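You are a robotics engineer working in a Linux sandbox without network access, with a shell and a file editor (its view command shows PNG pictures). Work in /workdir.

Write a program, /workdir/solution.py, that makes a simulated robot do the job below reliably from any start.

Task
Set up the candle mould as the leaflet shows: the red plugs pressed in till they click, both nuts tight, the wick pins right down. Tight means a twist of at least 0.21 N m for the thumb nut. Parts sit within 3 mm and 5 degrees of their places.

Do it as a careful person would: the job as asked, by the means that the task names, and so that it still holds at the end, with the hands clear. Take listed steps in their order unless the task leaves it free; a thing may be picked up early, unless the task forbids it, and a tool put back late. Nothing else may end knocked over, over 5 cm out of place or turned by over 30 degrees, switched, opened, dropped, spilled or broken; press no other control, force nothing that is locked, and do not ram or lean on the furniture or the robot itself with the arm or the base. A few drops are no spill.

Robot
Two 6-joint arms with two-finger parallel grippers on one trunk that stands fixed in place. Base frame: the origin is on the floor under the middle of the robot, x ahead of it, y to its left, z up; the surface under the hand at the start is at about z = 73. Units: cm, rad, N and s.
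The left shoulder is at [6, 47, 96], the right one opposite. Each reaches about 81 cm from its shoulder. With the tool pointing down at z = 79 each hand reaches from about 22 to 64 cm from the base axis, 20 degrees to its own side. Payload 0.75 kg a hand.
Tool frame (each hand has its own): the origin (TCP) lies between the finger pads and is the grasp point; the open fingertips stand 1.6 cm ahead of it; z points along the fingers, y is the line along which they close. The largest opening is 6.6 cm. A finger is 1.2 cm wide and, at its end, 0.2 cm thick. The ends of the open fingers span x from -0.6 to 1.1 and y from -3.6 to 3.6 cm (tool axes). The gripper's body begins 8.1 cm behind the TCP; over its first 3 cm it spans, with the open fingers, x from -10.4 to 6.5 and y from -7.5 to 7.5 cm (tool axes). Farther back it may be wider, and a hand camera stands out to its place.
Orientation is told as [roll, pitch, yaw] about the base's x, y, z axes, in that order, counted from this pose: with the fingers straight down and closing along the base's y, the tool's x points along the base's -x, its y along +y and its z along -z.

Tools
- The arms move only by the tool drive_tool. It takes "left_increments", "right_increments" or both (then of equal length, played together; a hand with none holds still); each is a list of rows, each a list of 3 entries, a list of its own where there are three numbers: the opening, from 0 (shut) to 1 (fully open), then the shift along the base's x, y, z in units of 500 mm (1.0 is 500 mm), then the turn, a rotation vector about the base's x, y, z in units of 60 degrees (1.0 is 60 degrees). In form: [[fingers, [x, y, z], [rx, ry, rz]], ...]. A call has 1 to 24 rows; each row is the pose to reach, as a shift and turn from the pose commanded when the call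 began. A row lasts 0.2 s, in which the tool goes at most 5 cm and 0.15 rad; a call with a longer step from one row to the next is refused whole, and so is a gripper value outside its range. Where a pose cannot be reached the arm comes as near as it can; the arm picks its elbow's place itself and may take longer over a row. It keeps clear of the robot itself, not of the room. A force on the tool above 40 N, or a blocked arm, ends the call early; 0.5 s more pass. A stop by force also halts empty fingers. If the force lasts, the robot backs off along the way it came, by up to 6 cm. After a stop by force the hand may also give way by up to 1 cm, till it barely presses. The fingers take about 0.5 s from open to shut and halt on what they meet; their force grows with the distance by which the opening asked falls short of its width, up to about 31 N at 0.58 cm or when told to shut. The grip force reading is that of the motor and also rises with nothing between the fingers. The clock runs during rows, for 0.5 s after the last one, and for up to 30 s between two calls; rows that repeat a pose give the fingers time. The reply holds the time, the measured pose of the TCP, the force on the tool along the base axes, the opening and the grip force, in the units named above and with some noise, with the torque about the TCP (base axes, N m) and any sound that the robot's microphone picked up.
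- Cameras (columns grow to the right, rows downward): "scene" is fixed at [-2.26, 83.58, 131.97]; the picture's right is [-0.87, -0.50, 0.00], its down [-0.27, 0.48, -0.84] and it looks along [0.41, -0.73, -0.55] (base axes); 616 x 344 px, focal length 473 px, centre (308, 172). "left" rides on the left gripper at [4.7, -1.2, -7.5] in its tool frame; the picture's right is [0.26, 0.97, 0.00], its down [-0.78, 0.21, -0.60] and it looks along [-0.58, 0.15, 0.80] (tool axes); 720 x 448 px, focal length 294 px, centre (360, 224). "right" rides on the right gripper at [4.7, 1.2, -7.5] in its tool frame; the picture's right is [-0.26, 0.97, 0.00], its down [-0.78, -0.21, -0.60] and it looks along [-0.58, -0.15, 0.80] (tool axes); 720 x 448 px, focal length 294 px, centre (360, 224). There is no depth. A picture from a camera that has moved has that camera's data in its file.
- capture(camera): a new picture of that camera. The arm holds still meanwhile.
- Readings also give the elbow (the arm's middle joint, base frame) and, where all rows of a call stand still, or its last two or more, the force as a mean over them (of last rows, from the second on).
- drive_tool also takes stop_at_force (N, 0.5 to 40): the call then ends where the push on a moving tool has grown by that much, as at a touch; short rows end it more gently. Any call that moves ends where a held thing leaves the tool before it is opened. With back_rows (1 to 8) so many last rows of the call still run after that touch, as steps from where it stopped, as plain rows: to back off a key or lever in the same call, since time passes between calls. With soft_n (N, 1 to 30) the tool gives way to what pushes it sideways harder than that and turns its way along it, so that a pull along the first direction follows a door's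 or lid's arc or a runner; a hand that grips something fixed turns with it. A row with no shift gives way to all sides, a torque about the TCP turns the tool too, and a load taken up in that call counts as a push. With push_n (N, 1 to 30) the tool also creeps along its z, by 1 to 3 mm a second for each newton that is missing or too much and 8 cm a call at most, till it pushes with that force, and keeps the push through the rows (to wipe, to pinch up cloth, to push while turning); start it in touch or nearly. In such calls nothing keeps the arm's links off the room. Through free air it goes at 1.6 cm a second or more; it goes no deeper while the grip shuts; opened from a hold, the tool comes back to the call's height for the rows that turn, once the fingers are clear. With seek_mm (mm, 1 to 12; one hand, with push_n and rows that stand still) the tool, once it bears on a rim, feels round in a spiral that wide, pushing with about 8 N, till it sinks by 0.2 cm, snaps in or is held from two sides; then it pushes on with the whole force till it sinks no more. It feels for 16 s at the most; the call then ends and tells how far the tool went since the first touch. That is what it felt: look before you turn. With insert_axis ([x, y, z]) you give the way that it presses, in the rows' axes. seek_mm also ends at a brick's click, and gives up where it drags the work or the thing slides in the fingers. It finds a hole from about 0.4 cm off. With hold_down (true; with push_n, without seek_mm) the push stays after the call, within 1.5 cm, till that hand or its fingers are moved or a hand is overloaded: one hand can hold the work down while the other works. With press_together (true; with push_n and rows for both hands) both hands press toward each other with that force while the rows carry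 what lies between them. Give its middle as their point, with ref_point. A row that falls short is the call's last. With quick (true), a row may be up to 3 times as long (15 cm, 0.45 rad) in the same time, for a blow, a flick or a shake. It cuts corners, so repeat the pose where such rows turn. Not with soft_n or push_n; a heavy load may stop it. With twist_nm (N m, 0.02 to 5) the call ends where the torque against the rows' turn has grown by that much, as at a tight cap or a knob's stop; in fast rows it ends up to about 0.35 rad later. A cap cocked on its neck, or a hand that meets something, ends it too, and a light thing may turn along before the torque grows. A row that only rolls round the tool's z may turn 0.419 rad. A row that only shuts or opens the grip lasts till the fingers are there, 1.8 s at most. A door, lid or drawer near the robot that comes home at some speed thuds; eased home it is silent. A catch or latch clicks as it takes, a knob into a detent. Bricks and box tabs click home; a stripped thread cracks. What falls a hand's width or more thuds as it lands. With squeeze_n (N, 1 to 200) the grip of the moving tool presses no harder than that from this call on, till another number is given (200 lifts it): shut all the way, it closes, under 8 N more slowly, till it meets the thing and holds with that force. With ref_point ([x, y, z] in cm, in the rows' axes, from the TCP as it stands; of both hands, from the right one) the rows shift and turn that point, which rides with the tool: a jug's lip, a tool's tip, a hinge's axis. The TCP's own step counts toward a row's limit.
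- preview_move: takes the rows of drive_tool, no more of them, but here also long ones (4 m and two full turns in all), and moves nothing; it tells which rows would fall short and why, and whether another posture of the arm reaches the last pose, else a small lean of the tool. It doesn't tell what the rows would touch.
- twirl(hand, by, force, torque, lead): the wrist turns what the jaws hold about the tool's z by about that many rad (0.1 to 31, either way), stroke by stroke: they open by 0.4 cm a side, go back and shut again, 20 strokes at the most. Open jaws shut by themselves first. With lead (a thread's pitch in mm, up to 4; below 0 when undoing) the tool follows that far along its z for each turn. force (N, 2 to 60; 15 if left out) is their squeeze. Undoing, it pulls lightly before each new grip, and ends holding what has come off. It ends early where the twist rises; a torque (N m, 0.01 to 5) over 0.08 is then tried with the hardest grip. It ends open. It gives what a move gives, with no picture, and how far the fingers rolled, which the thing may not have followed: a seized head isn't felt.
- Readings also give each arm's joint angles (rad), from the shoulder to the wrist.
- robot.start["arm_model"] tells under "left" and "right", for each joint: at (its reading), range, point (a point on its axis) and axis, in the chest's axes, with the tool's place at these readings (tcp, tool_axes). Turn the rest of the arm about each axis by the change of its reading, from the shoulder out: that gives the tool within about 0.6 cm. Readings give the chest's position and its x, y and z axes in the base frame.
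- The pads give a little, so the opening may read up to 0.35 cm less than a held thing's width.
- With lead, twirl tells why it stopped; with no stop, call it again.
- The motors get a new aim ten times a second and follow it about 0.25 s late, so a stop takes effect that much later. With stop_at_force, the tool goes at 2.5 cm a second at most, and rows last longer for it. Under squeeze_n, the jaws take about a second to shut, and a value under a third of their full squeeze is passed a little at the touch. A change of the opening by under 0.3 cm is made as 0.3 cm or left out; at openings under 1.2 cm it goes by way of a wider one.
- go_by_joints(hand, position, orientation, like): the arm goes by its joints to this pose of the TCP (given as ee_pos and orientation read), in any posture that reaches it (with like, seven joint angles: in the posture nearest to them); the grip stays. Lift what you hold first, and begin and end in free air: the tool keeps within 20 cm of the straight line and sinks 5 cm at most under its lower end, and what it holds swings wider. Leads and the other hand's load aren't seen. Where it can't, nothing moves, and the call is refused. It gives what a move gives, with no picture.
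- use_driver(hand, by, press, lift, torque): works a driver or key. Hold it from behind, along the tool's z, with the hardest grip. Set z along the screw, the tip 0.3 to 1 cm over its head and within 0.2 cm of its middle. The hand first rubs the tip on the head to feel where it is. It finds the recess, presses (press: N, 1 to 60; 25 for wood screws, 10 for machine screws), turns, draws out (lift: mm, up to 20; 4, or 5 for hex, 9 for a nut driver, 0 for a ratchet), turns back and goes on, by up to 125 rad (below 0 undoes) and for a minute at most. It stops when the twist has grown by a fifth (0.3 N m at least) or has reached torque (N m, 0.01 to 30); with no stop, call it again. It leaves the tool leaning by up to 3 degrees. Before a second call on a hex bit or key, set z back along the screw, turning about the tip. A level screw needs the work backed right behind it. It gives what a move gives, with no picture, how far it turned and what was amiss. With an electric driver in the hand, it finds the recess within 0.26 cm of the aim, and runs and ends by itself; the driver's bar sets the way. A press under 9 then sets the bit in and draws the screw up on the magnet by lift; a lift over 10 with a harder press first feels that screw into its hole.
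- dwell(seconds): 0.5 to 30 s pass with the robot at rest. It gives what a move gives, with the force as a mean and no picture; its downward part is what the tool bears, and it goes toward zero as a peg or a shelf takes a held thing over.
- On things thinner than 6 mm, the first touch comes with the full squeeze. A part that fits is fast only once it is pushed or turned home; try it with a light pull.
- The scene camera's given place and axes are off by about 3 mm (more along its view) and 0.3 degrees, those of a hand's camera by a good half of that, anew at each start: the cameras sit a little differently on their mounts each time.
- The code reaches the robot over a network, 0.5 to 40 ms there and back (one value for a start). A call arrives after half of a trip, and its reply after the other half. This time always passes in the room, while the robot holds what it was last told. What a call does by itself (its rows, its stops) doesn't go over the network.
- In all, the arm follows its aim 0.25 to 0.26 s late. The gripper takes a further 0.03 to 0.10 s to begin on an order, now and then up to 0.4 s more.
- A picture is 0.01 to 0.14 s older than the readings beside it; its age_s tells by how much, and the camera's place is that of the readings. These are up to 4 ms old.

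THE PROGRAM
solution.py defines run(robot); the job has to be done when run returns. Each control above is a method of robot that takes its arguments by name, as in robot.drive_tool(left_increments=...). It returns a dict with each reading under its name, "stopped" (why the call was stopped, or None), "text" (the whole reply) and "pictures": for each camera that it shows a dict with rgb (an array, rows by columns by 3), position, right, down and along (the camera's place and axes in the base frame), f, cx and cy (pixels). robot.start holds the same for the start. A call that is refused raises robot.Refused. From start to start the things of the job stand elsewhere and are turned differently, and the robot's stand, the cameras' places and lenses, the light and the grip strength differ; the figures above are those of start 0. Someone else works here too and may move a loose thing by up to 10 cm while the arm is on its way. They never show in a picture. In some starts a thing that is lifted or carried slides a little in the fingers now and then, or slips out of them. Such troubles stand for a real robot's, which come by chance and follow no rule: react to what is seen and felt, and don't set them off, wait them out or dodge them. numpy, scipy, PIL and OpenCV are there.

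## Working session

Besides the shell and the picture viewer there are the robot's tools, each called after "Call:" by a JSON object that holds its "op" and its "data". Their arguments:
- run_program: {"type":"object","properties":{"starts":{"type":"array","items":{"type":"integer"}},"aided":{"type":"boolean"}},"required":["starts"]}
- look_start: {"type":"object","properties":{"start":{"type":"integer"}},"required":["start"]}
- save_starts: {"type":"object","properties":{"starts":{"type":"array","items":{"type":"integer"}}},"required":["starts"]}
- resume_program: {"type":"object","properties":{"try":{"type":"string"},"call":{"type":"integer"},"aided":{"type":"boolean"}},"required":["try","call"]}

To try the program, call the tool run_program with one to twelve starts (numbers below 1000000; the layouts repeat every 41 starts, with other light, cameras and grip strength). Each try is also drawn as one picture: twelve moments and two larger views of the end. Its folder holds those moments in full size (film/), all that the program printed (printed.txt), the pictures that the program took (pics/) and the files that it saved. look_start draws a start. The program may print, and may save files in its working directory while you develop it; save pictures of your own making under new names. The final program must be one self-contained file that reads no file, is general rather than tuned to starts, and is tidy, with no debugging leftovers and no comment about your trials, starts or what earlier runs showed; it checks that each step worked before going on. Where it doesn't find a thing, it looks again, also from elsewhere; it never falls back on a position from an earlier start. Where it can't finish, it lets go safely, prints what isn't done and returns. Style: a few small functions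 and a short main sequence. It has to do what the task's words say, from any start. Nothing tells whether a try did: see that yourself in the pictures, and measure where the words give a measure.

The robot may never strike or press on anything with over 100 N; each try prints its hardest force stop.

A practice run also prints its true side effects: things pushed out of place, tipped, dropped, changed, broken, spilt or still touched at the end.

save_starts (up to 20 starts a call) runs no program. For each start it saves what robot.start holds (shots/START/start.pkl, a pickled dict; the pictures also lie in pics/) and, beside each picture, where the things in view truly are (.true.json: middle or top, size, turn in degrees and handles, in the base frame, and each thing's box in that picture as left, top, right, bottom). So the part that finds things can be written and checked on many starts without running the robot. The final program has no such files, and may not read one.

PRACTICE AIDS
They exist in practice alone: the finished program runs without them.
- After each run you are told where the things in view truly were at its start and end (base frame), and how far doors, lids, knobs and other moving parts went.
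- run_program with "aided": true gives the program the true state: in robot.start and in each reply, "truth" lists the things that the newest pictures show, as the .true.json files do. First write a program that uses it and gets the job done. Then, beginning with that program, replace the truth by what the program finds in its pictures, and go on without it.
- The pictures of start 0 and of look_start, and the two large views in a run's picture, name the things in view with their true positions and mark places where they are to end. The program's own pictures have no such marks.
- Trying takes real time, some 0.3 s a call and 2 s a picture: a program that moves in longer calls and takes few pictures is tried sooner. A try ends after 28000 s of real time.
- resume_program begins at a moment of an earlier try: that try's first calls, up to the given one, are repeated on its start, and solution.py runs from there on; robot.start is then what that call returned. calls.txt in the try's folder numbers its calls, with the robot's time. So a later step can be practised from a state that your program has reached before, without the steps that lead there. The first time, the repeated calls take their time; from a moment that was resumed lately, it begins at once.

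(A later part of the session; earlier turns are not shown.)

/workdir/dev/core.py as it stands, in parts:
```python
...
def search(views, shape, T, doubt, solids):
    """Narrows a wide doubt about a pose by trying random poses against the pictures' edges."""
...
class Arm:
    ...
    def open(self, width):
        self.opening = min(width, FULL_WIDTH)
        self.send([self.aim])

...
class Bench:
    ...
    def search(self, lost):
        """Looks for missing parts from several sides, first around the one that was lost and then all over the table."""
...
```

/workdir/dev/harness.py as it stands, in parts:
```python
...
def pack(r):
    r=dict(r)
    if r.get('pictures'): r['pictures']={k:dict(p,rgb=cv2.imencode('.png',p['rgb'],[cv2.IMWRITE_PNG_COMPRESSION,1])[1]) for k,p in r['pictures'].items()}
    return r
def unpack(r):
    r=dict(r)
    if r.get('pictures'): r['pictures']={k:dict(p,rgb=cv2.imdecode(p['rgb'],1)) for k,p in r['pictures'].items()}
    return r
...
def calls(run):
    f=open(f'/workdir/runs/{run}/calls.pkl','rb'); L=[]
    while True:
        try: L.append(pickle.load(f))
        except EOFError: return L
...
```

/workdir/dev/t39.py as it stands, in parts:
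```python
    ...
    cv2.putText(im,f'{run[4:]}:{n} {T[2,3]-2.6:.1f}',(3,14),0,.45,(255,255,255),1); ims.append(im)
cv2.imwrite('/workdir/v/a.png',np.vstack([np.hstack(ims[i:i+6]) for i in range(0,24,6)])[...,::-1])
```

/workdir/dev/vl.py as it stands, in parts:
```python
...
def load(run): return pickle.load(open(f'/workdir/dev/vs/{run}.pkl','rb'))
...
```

```bash
cd /workdir/dev; cat > t44.py <<'E'
import sys
from harness import *
# contact sheet of the captures between two calls
L=calls(sys.argv[1]); ims=[]
for n in range(int(sys.argv[2]),int(sys.argv[3])):
    if L[n][0]=='capture':
        im=cv2.resize(list(unpack(L[n][2])['pictures'].values())[0]['rgb'],(480,299),interpolation=cv2.INTER_AREA); cv2.putText(im,f"{n} {L[n][1]['camera']}",(5,18),0,.6,(255,255,0),2); ims.append(im)
while len(ims)%3: ims.append(0*ims[0])
cv2.imwrite('/workdir/v/a.png',np.vstack([np.hstack(ims[i:i+3]) for i in range(0,len(ims),3)])[...,::-1])
E
python t44.py 030_start40 30 58; python - <<'E'
from harness import *
L=calls('030_start40'); seen={}
for n,(name,k,r) in enumerate(L):
    for t in r.get('truth',[]):
        if t['name'] in('mould tube','mould leaflet'):
            key=(t['name'],tuple(t['centre']))
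            if key not in seen and t['centre'][2]<77.5 or t['name']=='mould leaflet' and key not in seen: seen[key]=n; print(n,key,t.get('yaw'))
print([n for n,(name,k,r) in enumerate(L) if name=='capture' and any(t['name']=='mould tube' and t['centre'][0]>70 for t in r.get('truth',[]))][:40])
E
python -c "
import json; print(json.load(open('leaf.json'))['40'])"
```

```text
0 ('mould tube', (44.9, -35.0, 77.2)) -45.0
0 ('mould tube', (43.4, -29.2, 77.2)) -179.0
0 ('mould tube', (51.5, -19.8, 77.2)) 16.0
6 ('mould tube', (73.6, -22.2, 77.2)) -28.0
8 ('mould leaflet', (68.4, 6.4, 86.3)) -97.0
209 ('mould tube', (51.5, -19.8, 77.3)) 16.0
248 ('mould tube', (44.9, -35.0, 77.3)) -45.0
[6, 16, 18, 31, 33, 35, 37, 39, 43, 45, 47, 49, 51, 53, 57, 59, 61, 66, 68, 82, 84, 98, 100, 102, 104, 106, 108, 110, 112, 114, 116, 118, 122, 129, 139, 142, 149, 157, 160, 168]
[9.02744281802954, 5.298812240648111, -0.11215223752160132]
```

View /workdir/v/a.png

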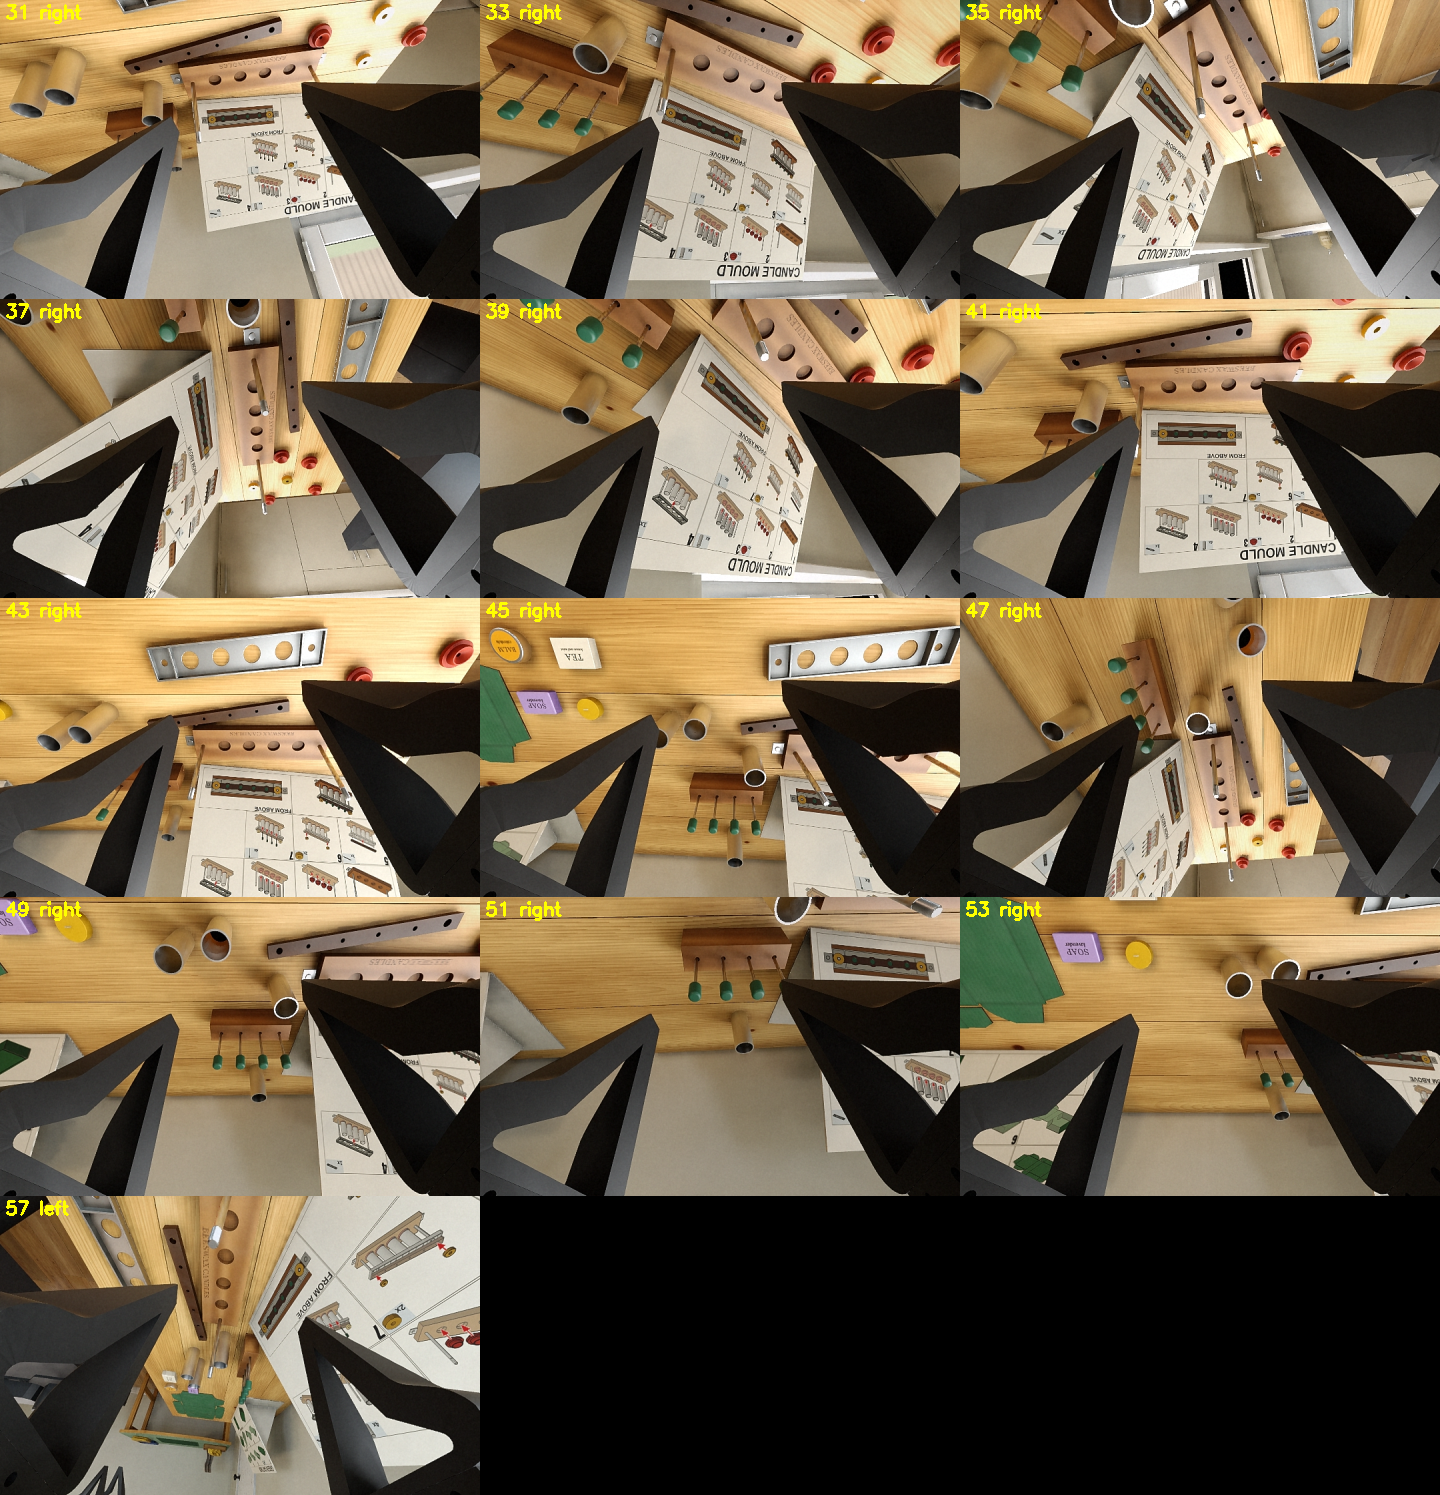

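```bash
cd /workdir/dev; python - <<'E'
import json,numpy as np,glob,re
np.set_printoptions(precision=2,suppress=True,linewidth=200)
L=json.load(open('leaf.json')); A=np.array([L[str(i)] for i in range(41)]); A[:,2]*=57.3
print(A.T)
for f in sorted(glob.glob('/workdir/runs/0[23]*/log.txt')):
    for l in open(f):
        if l.startswith('leaflet'):
            v=[float(x) for x in re.search(r'\[([^\]]*)\]',l).group(1).split()]; i=int(re.search(r'start(\d+)',f).group(1))%41
            m=float(l.split(']')[1].split()[0]); d=np.array([v[0],v[1],v[5]*57.3])-A[i]
            if abs(d[:2]).max()>1.5 or m<0.85: print(f[14:26],v,m,d)
E
ls ../runs | grep -c start; du -sh ../runs; df -h /workdir | tail -1
```

```text
[[ 10.75  14.57  14.37  12.64  11.41  11.74  12.93  11.41  12.34  11.46  12.24  10.9   13.38  11.71  12.96  12.23  12.2   10.06  11.96  12.33  12.94  11.76  12.37  13.45  12.11  11.44  11.83  12.15
   11.25  11.78  12.35  12.88  12.2   10.29  10.72  11.83  12.95  11.24  15.17  12.43   9.03]
 [ -2.13  -4.22   9.47   6.89  -2.09   0.69  -1.07   5.88   1.5   -7.62  -6.75   4.03  -3.49 -10.69  -5.04  -0.66   5.03  -9.58   3.03  -6.22  -3.34  -9.72  -3.53  -5.48  -5.05   4.16  -3.16   5.06
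    8.28  -1.4  -12.89  -2.6   -1.54  -1.05  -3.11  -4.08  -3.7    4.24   2.56 -10.69   5.3 ]
 [ -0.52   6.49  -1.41   1.22   2.58   0.42  -2.49   1.43  -1.58   1.42  -0.7    0.36  -0.17   1.94  -2.74  -2.95  -1.73   0.95   2.55   1.21   0.68  -3.79  -2.49  -0.39  -3.34  -0.77  -2.56   1.42
   -0.38  -0.84   1.18  -1.1    0.73  -0.86   0.34  -1.63   4.26  -0.03   2.04  -0.31  -6.43]]
026_start16/ [12.65, 6.99, -0.0, -0.0, 0.0, -0.01] 0.94 [0.45 1.96 1.16]
026_start36/ [12.39, -5.59, 0.04, -0.0, 0.0, 0.05] 0.93 [-0.56 -1.89 -1.39]
027_start1/l [11.7, -7.42, 0.02, -0.0, 0.0, 0.06] 0.95 [-2.87 -3.2  -3.06]
027_start16/ [12.63, 6.97, 0.02, 0.0, 0.0, -0.01] 0.93 [0.43 1.94 1.16]
028_start13/ [12.49, -7.82, 0.02, 0.0, 0.0, 0.05] 0.97 [0.78 2.87 0.92]
029_start16/ [12.64, 6.97, 0.01, -0.0, 0.0, -0.01] 0.93 [0.44 1.94 1.16]
030_start16/ [12.63, 6.96, 0.02, 0.0, 0.0, -0.01] 0.92 [0.43 1.93 1.16]
030_start38/ [11.68, -2.01, 0.03, 0.0, 0.0, 0.0] 0.89 [-3.49 -4.57 -2.04]
030_start40/ [6.23, -13.2, 0.02, -0.0, 0.0, -0.12] 0.74 [ -2.8  -18.5   -0.45]
115
8.8G	../runs
/dev/vda        252G   11G   71G  14% /
```

```bash
cd /workdir; wc -l src/*.py dev/core.py; ls; ls runs 2>/dev/null | tail -5; cat dev/mk.sh; cat dev/build.py; cat dev/ed.py
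```

```text
   263 src/a_geo.py
   164 src/b_see.py
   374 src/c_arm.py
   366 src/d_bench.py
   243 src/e_plan.py
   499 src/f_job.py
  1909 dev/core.py
  3818 total
dev
mont.py
pics
runs
shots
solution.py
src
start0
stats.py
v
030_start35
030_start38
030_start4
030_start40
030_start59
#!/bin/bash
cd /workdir/src && cat [a-z]_*.py > ../dev/core.py
import re
src=open('/workdir/dev/core.py').read()
out='\n'.join(l for l in src.split('\n') if not l.endswith('#D'))
out=re.sub(r'\n\n\n+(    )',r'\n\n\1',out); out=re.sub(r'\n{4,}','\n\n\n',out)
open('/workdir/dev/final.py','w').write(out); compile(out,'final','exec'); print(len(out.split('\n')),'lines')
def sub(f,a,b,n=1):
    s=open(f).read(); assert s.count(a)>=1,(f,a); assert n==0 or s.count(a)==n,(f,a,s.count(a)); open(f,'w').write(s.replace(a,b))
def between(f,a,b,new):
    s=open(f).read(); assert s.count(a)==1,(f,a,s.count(a)); i=s.index(a); k=s.index(b,i); open(f,'w').write(s[:i]+new+s[k:])
A,B,C,D,P,J=['/workdir/src/'+n+'.py' for n in('a_geo','b_see','c_arm','d_bench','e_plan','f_job')]
```

```bash
cd /workdir; cat src/a_geo.py src/b_see.py
```

```text
"""Sets up the candle mould: plugs, tubes, pan, bar, nuts and pins, in the leaflet's order.

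Lengths are in cm, angles in rad, and poses are 4 x 4 matrices. The work frame has its origin
on the table under the middle of the mould's base, y along the base and z up. Each arm
calibrates itself from what its camera sees of the base, and all parts are found and measured
by fitting their outlines to the pictures.
"""
from contextlib import suppress
from dataclasses import dataclass
from heapq import heappop, heappush
from itertools import chain, islice, product, takewhile
from math import dist

import cv2
import numpy as np
from numpy.linalg import inv, norm
from scipy.ndimage import gaussian_filter1d, maximum_filter
from scipy.spatial import ConvexHull
from scipy.spatial.transform import Rotation

DEG = np.pi / 180
UP = np.array([0.0, 0.0, 1.0])
TABLE_HEIGHT = 73.0
RANDOM = np.random.default_rng(0)


class Trouble(Exception):
    """A step could not be done."""


# ---------------------------------------------------------------- poses

def pose(shift=(0, 0, 0), turn=(0, 0, 0)):
    T = np.eye(4)
    T[:3, :3] = cv2.Rodrigues(np.array(turn, float))[0]
    T[:3, 3] = shift
    return T


def about(axis, angle):
    return pose(turn=np.eye(3)[axis] * angle)


def nudge(x):
    return pose(x[:3], x[3:])


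def swing(T):
    """The rotation vector of a pose."""
    return Rotation.from_matrix(T[:3, :3]).as_rotvec()


def offset(T):
    """The shift and the rotation vector of a pose: the inverse of nudge."""
    return np.r_[T[:3, 3], swing(T)]


def apply(T, points):
    return np.asarray(points) @ T[:3, :3].T + T[:3, 3]


def heading(T):
    return np.arctan2(T[1, 0], T[0, 0])


def bearing(T, point):
    """The heading from a pose's origin toward a point."""
    return np.arctan2(point[1] - T[1, 3], point[0] - T[0, 3])


def flat(x, y, z=0.0, yaw=0.0):
    return pose((x, y, z), UP * yaw)


def upright(T):
    return T[2, 2] > 0.9


def spread(*sigmas):
    return np.diag(np.square(np.concatenate([np.ravel(s) for s in sigmas])))


def carried(doubt, T):
    """A doubt about a pose, given in the axes of T, in the axes that T is given in."""
    R, lever = T[:3, :3], np.cross(np.eye(3), T[:3, 3])
    A = np.block([[R, lever @ R], [0 * R, R]])
    return A @ doubt @ A.T


DOWN = np.diag([-1.0, 1.0, -1.0, 1.0])


def pointing(yaw, tilt):
    """The tool's attitude with the fingers leaning from straight down toward the heading yaw."""
    return about(2, yaw) @ about(1, -tilt) @ DOWN


# ---------------------------------------------------------------- shapes

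ANY, DARK, GREEN = (0, 0, 0), (0.6, 0.6, 0.5), (0.9, 0.1, 0.3)


def box(x, y, z):
    return np.array([(a, b, c) for a in x for b in y for c in z], float)


def drum(radius, z, y=0.0):
    a = np.arange(10) * np.pi / 5
    return np.array([(radius * np.cos(t), y + radius * np.sin(t), h) for t in a for h in z])


def faces(corners):
    """The planes that bound a convex solid, repeated to a fixed number."""
    planes = ConvexHull(corners).equations
    _, first = np.unique(planes.round(4), axis=0, return_index=True)
    return np.resize(planes[first], (16, 4))


def edge(points, along, outward, tone):
    """Rows of an outline: a point, its tangent, its outward direction and the tone inside."""
    return np.hstack(np.broadcast_arrays(points, along, outward, np.array(tone, float)))


def ring(radius, z, count, tone=ANY, y=0.0):
    a = (np.arange(count) + 0.5) * 2 * np.pi / count
    out = np.stack([np.cos(a), np.sin(a), 0 * a], 1)
    return edge(out * radius + (0, y, z), np.cross(UP, out), out, tone)


def line(a, b, count, outward, tone=ANY):
    a, b = np.array(a, float), np.array(b, float)
    steps = (np.arange(count)[:, None] + 0.5) / count
    return edge(a + steps * (b - a), (b - a) / norm(b - a), outward, tone)


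def oblong(x, y, z, count, tone=ANY):
    sides = [line((s * x, -y, z), (s * x, y, z), count, (s, 0, 0), tone) for s in (-1, 1)]
    ends = [line((-x, s * y, z), (x, s * y, z), 6, (0, s, 0), tone) for s in (-1, 1)]
    return np.vstack(sides + ends)


class Shape:
    """Convex solids, the sharp edges on them, and upright rods (y, radius, foot, top, tone)."""

    def __init__(self, solids, edges, rods=()):
        self.solids = solids
        self.faces = np.array([faces(s) for s in solids])
        self.edges = np.vstack(edges)
        self.rods = rods

    def outline(self, eye):
        rows = [self.edges]
        for y, radius, foot, top, tone in self.rods:
            toward = np.arctan2(eye[1] - y, eye[0])
            half = np.arccos(min(1.0, radius / np.hypot(eye[0], eye[1] - y)))
            for a in (toward - half, toward + half):
                out = np.array([np.cos(a), np.sin(a), 0])
                at = out * radius + (0, y, 0)
                rows.append(line(at + UP * foot, at + UP * top, 3 + int(top - foot), out, tone))
        return np.vstack(rows)

    def placed(self, T):
        return self.faces @ inv(T)


HOLES = (-7.5, -2.5, 2.5, 7.5)
POSTS = (-11.8, 11.8)
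POST_TOP, BLOCK_TOP, TUBE_LENGTH = 15.2, 5.5, 8.5

BASE = Shape(
    [box((-3.75, 3.75), (-13.5, 13.5), (0, 2))] + [drum(0.4, (2, POST_TOP), y) for y in POSTS],
    [oblong(3.75, 13.5, 2, 24)] + [ring(1.25, 2, 14, DARK, y) for y in HOLES],
    [(y, 0.4, 2.3, POST_TOP - 0.2, ANY) for y in POSTS])
PLUG = Shape(
    [drum(1.2, (0, 0.8)), drum(2, (0.8, 1.43)), drum(1.45, (1.43, 2.35))],
    [ring(2, 1.43, 32), ring(2, 0.8, 32), ring(1.27, 2.35, 20), ring(1.05, 0, 20)],
    [(0, 1.2, 0.2, 0.75, ANY), (0, 1.45, 1.5, 2.15, ANY)])
TUBE = Shape(
    [drum(1.75, (0, TUBE_LENGTH))],
    [ring(1.53, TUBE_LENGTH, 32, DARK), ring(1.75, TUBE_LENGTH, 32), ring(1.75, 0, 24)],
    [(0, 1.75, 0.3, TUBE_LENGTH - 0.3, ANY)])
PAN = Shape(
    [box((-2.6, 2.6), (-13.5, 13.5), (0, 0.33))]
    + [box((s * 2.45, s * 2.6), (-13.5, 13.5), (0, 1.4)) for s in (-1, 1)]
    + [box((-2.6, 2.6), (y - 0.08, y + 0.08), (0, 1.4)) for y in (-13.42, -10.4, 10.4, 13.42)],
    [oblong(2.6, 13.5, 1.4, 24)] + [ring(1.35, 0.33, 14, ANY, y) for y in HOLES]
    + [ring(0.5, 0.33, 10, ANY, y) for y in POSTS])
BAR = Shape(
    [box((-1, 1), (-13.5, 13.5), (0, 1.2))],
    [oblong(1, 13.5, z, 24) for z in (0, 1.2)] + [ring(0.27, 1.2, 6, DARK, y) for y in HOLES]
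    + [ring(0.48, 1.2, 10, ANY, y) for y in POSTS])
NUT = Shape(
    [drum(0.8, (0, 0.5)), drum(1.5, (0.5, 1.5))],
    [ring(1.475, z, 32) for z in (0.5, 1.5)] + [ring(0.41, 1.5, 14, DARK), ring(0.51, 0, 14, DARK), ring(0.79, 0, 14)],
    [(0, 1.475, 0.6, 1.4, ANY)])
PIN = Shape(
    [drum(0.2, (0, 11.13)), drum(0.7, (11.13, 13))],
    [ring(0.49, 13, 16), ring(0.7, 11.13, 12, GREEN)],
    [(0, 0.7, 11.3, 12.7, GREEN), (0, 0.2, 0.2, 10.9, ANY)])
BLOCK = Shape([box((-1.68, 1.68), (-6.9, 6.9), (0, BLOCK_TOP))],
              [oblong(1.68, 6.9, BLOCK_TOP, 12), oblong(1.68, 6.9, 0, 12, DARK)])
STAND = faces(box((-30, 18.2), (-100, 100), (0, 83)))[None]     # the robot's own, in its base frame
BOARD = np.array([(0, -21, 0.64), (0, 21, 0.64), (14.9, 21, 26.6), (14.9, -21, 26.6)])
LEAFLET = Shape([np.vstack([BOARD, box((0, 19), (-21, 21), (0,))])],
                [line(a, b, 24, a + b - 2 * BOARD.mean(0)) for a, b in zip(BOARD, np.roll(BOARD, 1, 0))])

TIP = np.array([0.5, 0.0, 1.52])
FINGER = [np.vstack([box((-0.03, 1.02), (-0.06, 0.3), (1.52,)), box((-2.3, 1.8), (0.4, 2.4), (-4.5,))]),
          np.vstack([box((-2.3, 3.2), (0.4, 3.9), (-4.6, -6)), box((-2.7, 2.7), (0.4, 3.9), (-8.1,))])]
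BODY = [box((-2.7, 3.0), (-7.5, 7.5), (-8.1, -11.5)), box((-3.5, 3.5), (-3.5, 3.5), (-11, -22)),
        box((-10.4, 0), (-2.3, 2.3), (-9.5, -14.5))]
FINGER_FACES = np.array([faces(corners) for corners in FINGER])
BODY_FACES = np.array([faces(corners) for corners in BODY])


def finger_poses(width):
    return [np.diag([1, s, 1, 1]) @ pose((0, width / 2, 0)) for s in (-1, 1)]


def hand_faces(width):
    return np.vstack([BODY_FACES] + [FINGER_FACES @ inv(T) for T in finger_poses(width)])


def fingertips(width):
    """The outline of the fingertips as the hand's own camera sees it."""
    edges = []
    for s, T in zip((-1, 1), finger_poses(width)):
        far, near, back, outer, heel = apply(T, [(-0.02, -0.06, 1.51), (1, -0.06, 1.5), (-0.73, 0.13, -0.5),
                                                 (0.91, 0.31, 1.5), (1.3, 1.05, -0.35)])
        edges += [line(far, near, 8, (0, -s, 1), DARK), line(far, back, 8, (-1, -s, 0), DARK),
                  line(outer, heel, 8, (1, s, 1), DARK)]
    return Shape(BODY, edges)


def skin(solids, spacing):
    """Points all over the surfaces of these solids."""
    points = []
    for corners in solids:
        for a, b, c in corners[ConvexHull(corners).simplices]:
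            n = int(max(norm(a - b), norm(b - c), norm(c - a)) / spacing * 1.5) + 1
            points += [a + (i * (b - a) + j * (c - a)) / n for i in range(n + 1) for j in range(n + 1 - i)]
    points = np.vstack([*solids, points])
    return points[np.unique(np.rint(points / spacing), axis=0, return_index=True)[1]]


def distances(points, solids):
    """For each solid, how far the nearest of the points stays outside it."""
    centre = (points.min(0) + points.max(0)) / 2
    gaps = (solids @ np.r_[centre, 1]).max(1) - norm(points - centre, axis=1).max()
    near = solids[gaps < 3].astype(np.float32)
    gaps[gaps < 3] = (near[..., :3] @ points.T.astype(np.float32) + near[..., 3:]).max(1).min(1)
    return gaps


def hidden(points, eye, solids, margin):
    """Which points lie behind or within one of the solids, grown by the margin."""
    at = solids[..., :3] @ points.T + solids[..., 3:] - margin
    rate = solids[..., :3] @ (eye - points).T
    with np.errstate(divide="ignore", invalid="ignore"):
        crossing = -at / rate
    enter = np.where(rate < 0, crossing, 0).max(1)
    leave = np.where(rate >= 0, crossing, 1).min(1)
    return (np.maximum(enter, 0) < np.minimum(leave, 1)).any(0)


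# ---------------------------------------------------------------- seeing

class View:
    """A picture, the pose of its camera, the solids of the hand that stand in its way, and the arm's joint angles."""

    def __init__(self, picture, camera, screens, joints=None):
        self.rgb = picture["rgb"]
        self.image = cv2.GaussianBlur(self.rgb.astype(np.float32) / 255, (0, 0), 0.7)
        self.focal = picture["f"]
        self.centre = np.array([picture["cx"], picture["cy"]]) - 0.5
        self.camera = camera
        self.screens = screens
        self.joints = joints

    def project(self, points):
        local = apply(inv(self.camera), points)
        return local[..., :2] / np.maximum(local[..., 2:], 1e-3) * self.focal + self.centre

    def sample(self, pixels):
        return cv2.remap(self.image, pixels.astype(np.float32), None, cv2.INTER_LINEAR,
                         borderMode=cv2.BORDER_REPLICATE)

    def shows(self, points, solids=()):
        """Which points are within the picture and clear of the robot and of these solids."""
        pixels = self.project(points)
        seen = ((pixels > 4) & (pixels < np.array(self.rgb.shape[1::-1]) - 5)).all(1)
        screens = np.vstack([self.screens @ inv(self.camera), *solids])
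        seen[seen] = ~hidden(points[seen], self.camera[:3, 3], screens, 0.1)
        return seen


def probe(view, shape, T, solids, reach):
    """For each visible point of an outline: how its image moves across the edge with the pose,
    and how strong an edge the picture has at each half pixel within reach of it."""
    eye = apply(inv(T), view.camera[:3, 3])
    rows = shape.outline(eye)
    rows = rows[~hidden(rows[:, :3], eye, shape.faces, -0.03)]
    rows = rows[view.shows(apply(T, rows[:, :3]), solids)]
    steps = np.arange(-2 * reach - 1, 2 * reach + 2) / 2
    if not len(rows):
        return np.zeros((0, 6)), np.zeros((0, len(steps) - 2))
    points, along, outward, tone = np.split(rows, 4, axis=1)
    pixels = view.project(apply(T, points))
    moves = np.stack([view.project(apply(T, points + 1e-4 * e)) - pixels for e in np.eye(3)], 2) / 1e-4
    tangent = np.einsum("nij,nj->ni", moves, along)
    tangent /= norm(tangent, axis=1, keepdims=True) + 1e-9
    normal = tangent[:, ::-1] * (1, -1)
    slope = np.einsum("ni,nij->nj", normal, moves)
    sign = np.sign((slope * outward).sum(1, keepdims=True))
    normal, slope = normal * sign, slope * sign
    across = pixels[:, None] + normal[:, None] * steps[:, None]
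    colours = sum(view.sample(across + s * tangent[:, None]) for s in (-1, 0, 1)) / 3
    change = colours[:, 2:] - colours[:, :-2]
    strength = np.where(tone.any(1, keepdims=True), np.einsum("nkc,nc->nk", change, tone), norm(change, axis=2))
    return np.hstack([slope, np.cross(points, slope)]), np.maximum(strength, 0)


def probe_all(views, *rest):
    return [np.vstack(block) for block in zip(*(probe(view, *rest) for view in views))]


def nearest_edges(strength, reach):
    """The distance in pixels to the likeliest edge of each profile, and how far to trust it."""
    left, mid, right = strength[:, :-2], strength[:, 1:-1], strength[:, 2:]
    steps = (np.arange(mid.shape[1]) - mid.shape[1] // 2) / 2
    peaks = mid * ((mid >= right) & (mid > left))
    best = np.argmax(np.sqrt(peaks) * np.exp(-0.7 * (steps / reach) ** 2), 1)
    a, b, c, peak = (v[np.arange(len(best)), best] for v in (left, mid, right, peaks))
    return steps[best] + 0.25 * np.clip((a - c) / (a - 2 * b + c - 1e-9), -2, 2), np.minimum(peak / 0.035, 1) ** 2


def search(views, shape, T, doubt, solids):
    """Narrows a wide doubt about a pose by trying random poses against the pictures' edges."""
    x, scatter = np.zeros(6), doubt
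    for _ in range(6):
        slopes, _ = probe_all(views, shape, T @ nudge(x), solids, 1)
        width = np.sqrt(((slopes @ scatter) * slopes).sum(1).mean()) if len(slopes) else 0
        if width < 1.2:
            break
        reach = int(min(3 * width + 2, 60))
        slopes, strength = probe_all(views, shape, T @ nudge(x), solids, reach)
        strength = gaussian_filter1d(strength / (strength + 0.04), width / 3, axis=1)
        tries = RANDOM.multivariate_normal(np.zeros(6), scatter, 2500, check_valid="ignore")
        tries[0] = 0
        cells = np.clip(np.rint(2 * (tries @ slopes.T + reach)), 0, 4 * reach).astype(int)
        score = strength[np.arange(len(slopes)), cells].mean(1)
        score -= 0.002 * (((x + tries) @ inv(doubt)) * (x + tries)).sum(1)
        elite = tries[np.argsort(-score)[:40]]
        x = x + elite[0]
        scatter = 0.7 * (elite - elite[0]).T @ (elite - elite[0]) / len(elite)
    return x


@dataclass
class Fit:
    pose: np.ndarray
    match: float            # the share of the visible outline that lies on edges of the pictures
    count: int              # how many points of the outline are visible
    weight: np.ndarray      # what the pictures alone tell about the pose: normal matrix ...
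    pull: np.ndarray        # ... and right-hand side


def fit(views, shape, T, doubt, solids=()):
    """The pose near T (doubt: its covariance, in its own axes) at which the outline fits the views."""
    x = search(views, shape, T, doubt, solids)
    for reach in (4, 3, 2, 2):
        slopes, strength = probe_all(views, shape, T @ nudge(x), solids, reach)
        gaps, trust = nearest_edges(strength, reach)
        step = np.zeros(6)
        for _ in range(4):
            weights = trust / (1 + ((gaps - slopes @ step) / (0.3 * reach)) ** 2)
            weight, pull = slopes.T @ (slopes * weights[:, None]), slopes.T @ (weights * gaps)
            step = np.linalg.solve(weight + inv(doubt), pull - inv(doubt) @ x)
        x = x + step
    match = (np.sqrt(trust) * (abs(gaps - slopes @ step) < 1)).sum() / max(len(gaps), 1)
    return Fit(T @ nudge(x), match, len(gaps), weight, pull - weight @ step)


CELL = 0.15


def edge_map(views, corner, size, z):
    """The edges of the views laid onto the plane at height z, as doubled directions, and averaged."""
    x, y = np.meshgrid(*(corner[k] + CELL * np.arange(int(size[k] / CELL)) for k in (0, 1)), indexing="ij")
    points = np.stack([x, y, np.full_like(x, z)], -1)
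    total, cover = np.zeros(x.shape + (2,), np.float32), np.full(x.shape, 0.5, np.float32)
    for view in views:
        rough = points[::6, ::6]
        seen = view.shows(rough.reshape(-1, 3)).reshape(rough.shape[:2]).astype(np.uint8)
        if not seen.any():
            continue
        seen = cv2.resize(cv2.erode(seen, None), None, fx=6, fy=6, interpolation=cv2.INTER_NEAREST)
        seen = seen[:len(x), :x.shape[1]]
        image = view.sample(view.project(points))
        gx, gy = cv2.Sobel(image, -1, 0, 1), cv2.Sobel(image, -1, 1, 0)
        doubled = np.dstack([(gx * gx - gy * gy).sum(2), 2 * (gx * gy).sum(2)])
        total += doubled * (seen / (np.hypot(*doubled.transpose(2, 0, 1)) + 0.15))[..., None]
        cover += seen
    return total / cover[..., None]


def candidates(views, shape, attitudes, z, area, count, blur=1.0):
    """The poses, each one of these attitudes shifted within the area, whose edges near height z best match the views."""
    edges = cv2.GaussianBlur(edge_map(views, *area, z), (0, 0), blur)
    best, choice = np.zeros(edges.shape[:2]), np.zeros(edges.shape[:2], int)
    for index, T in enumerate(attitudes):
        rows = shape.outline(apply(inv(T), (1, 0, 100)))
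        rows = rows[abs(apply(T, rows[:, :3])[:, 2] - z) < 1.15]
        cells = np.rint(apply(T, rows[:, :3])[:, :2] / CELL).astype(int)
        half = abs(cells).max()
        u, v, _ = T[:3, :3] @ rows[:, 3:6].T
        stencil = np.zeros((2, 2 * half + 1, 2 * half + 1), np.float32)
        np.add.at(stencil, (slice(None), *(cells + half).T), np.array([v * v - u * u, -2 * u * v]) / (u @ u + v @ v))
        score = sum(cv2.filter2D(edges[..., k], -1, stencil[k], borderType=cv2.BORDER_CONSTANT) for k in (0, 1))
        choice[score > best], best = index, np.maximum(score, best)
    peaks = sorted(zip(*np.nonzero((best == maximum_filter(best, 15)) & (best > 0.02))), key=lambda p: -best[p])
    return [flat(*(area[0] + CELL * np.array(p))) @ attitudes[choice[p]] for p in peaks[:count]]


def headings(first, last, step, T=np.eye(4)):
    """A pose turned about the vertical by each of these angles, given in degrees."""
    return [about(2, angle * DEG) @ T for angle in range(first, last, step)]
```

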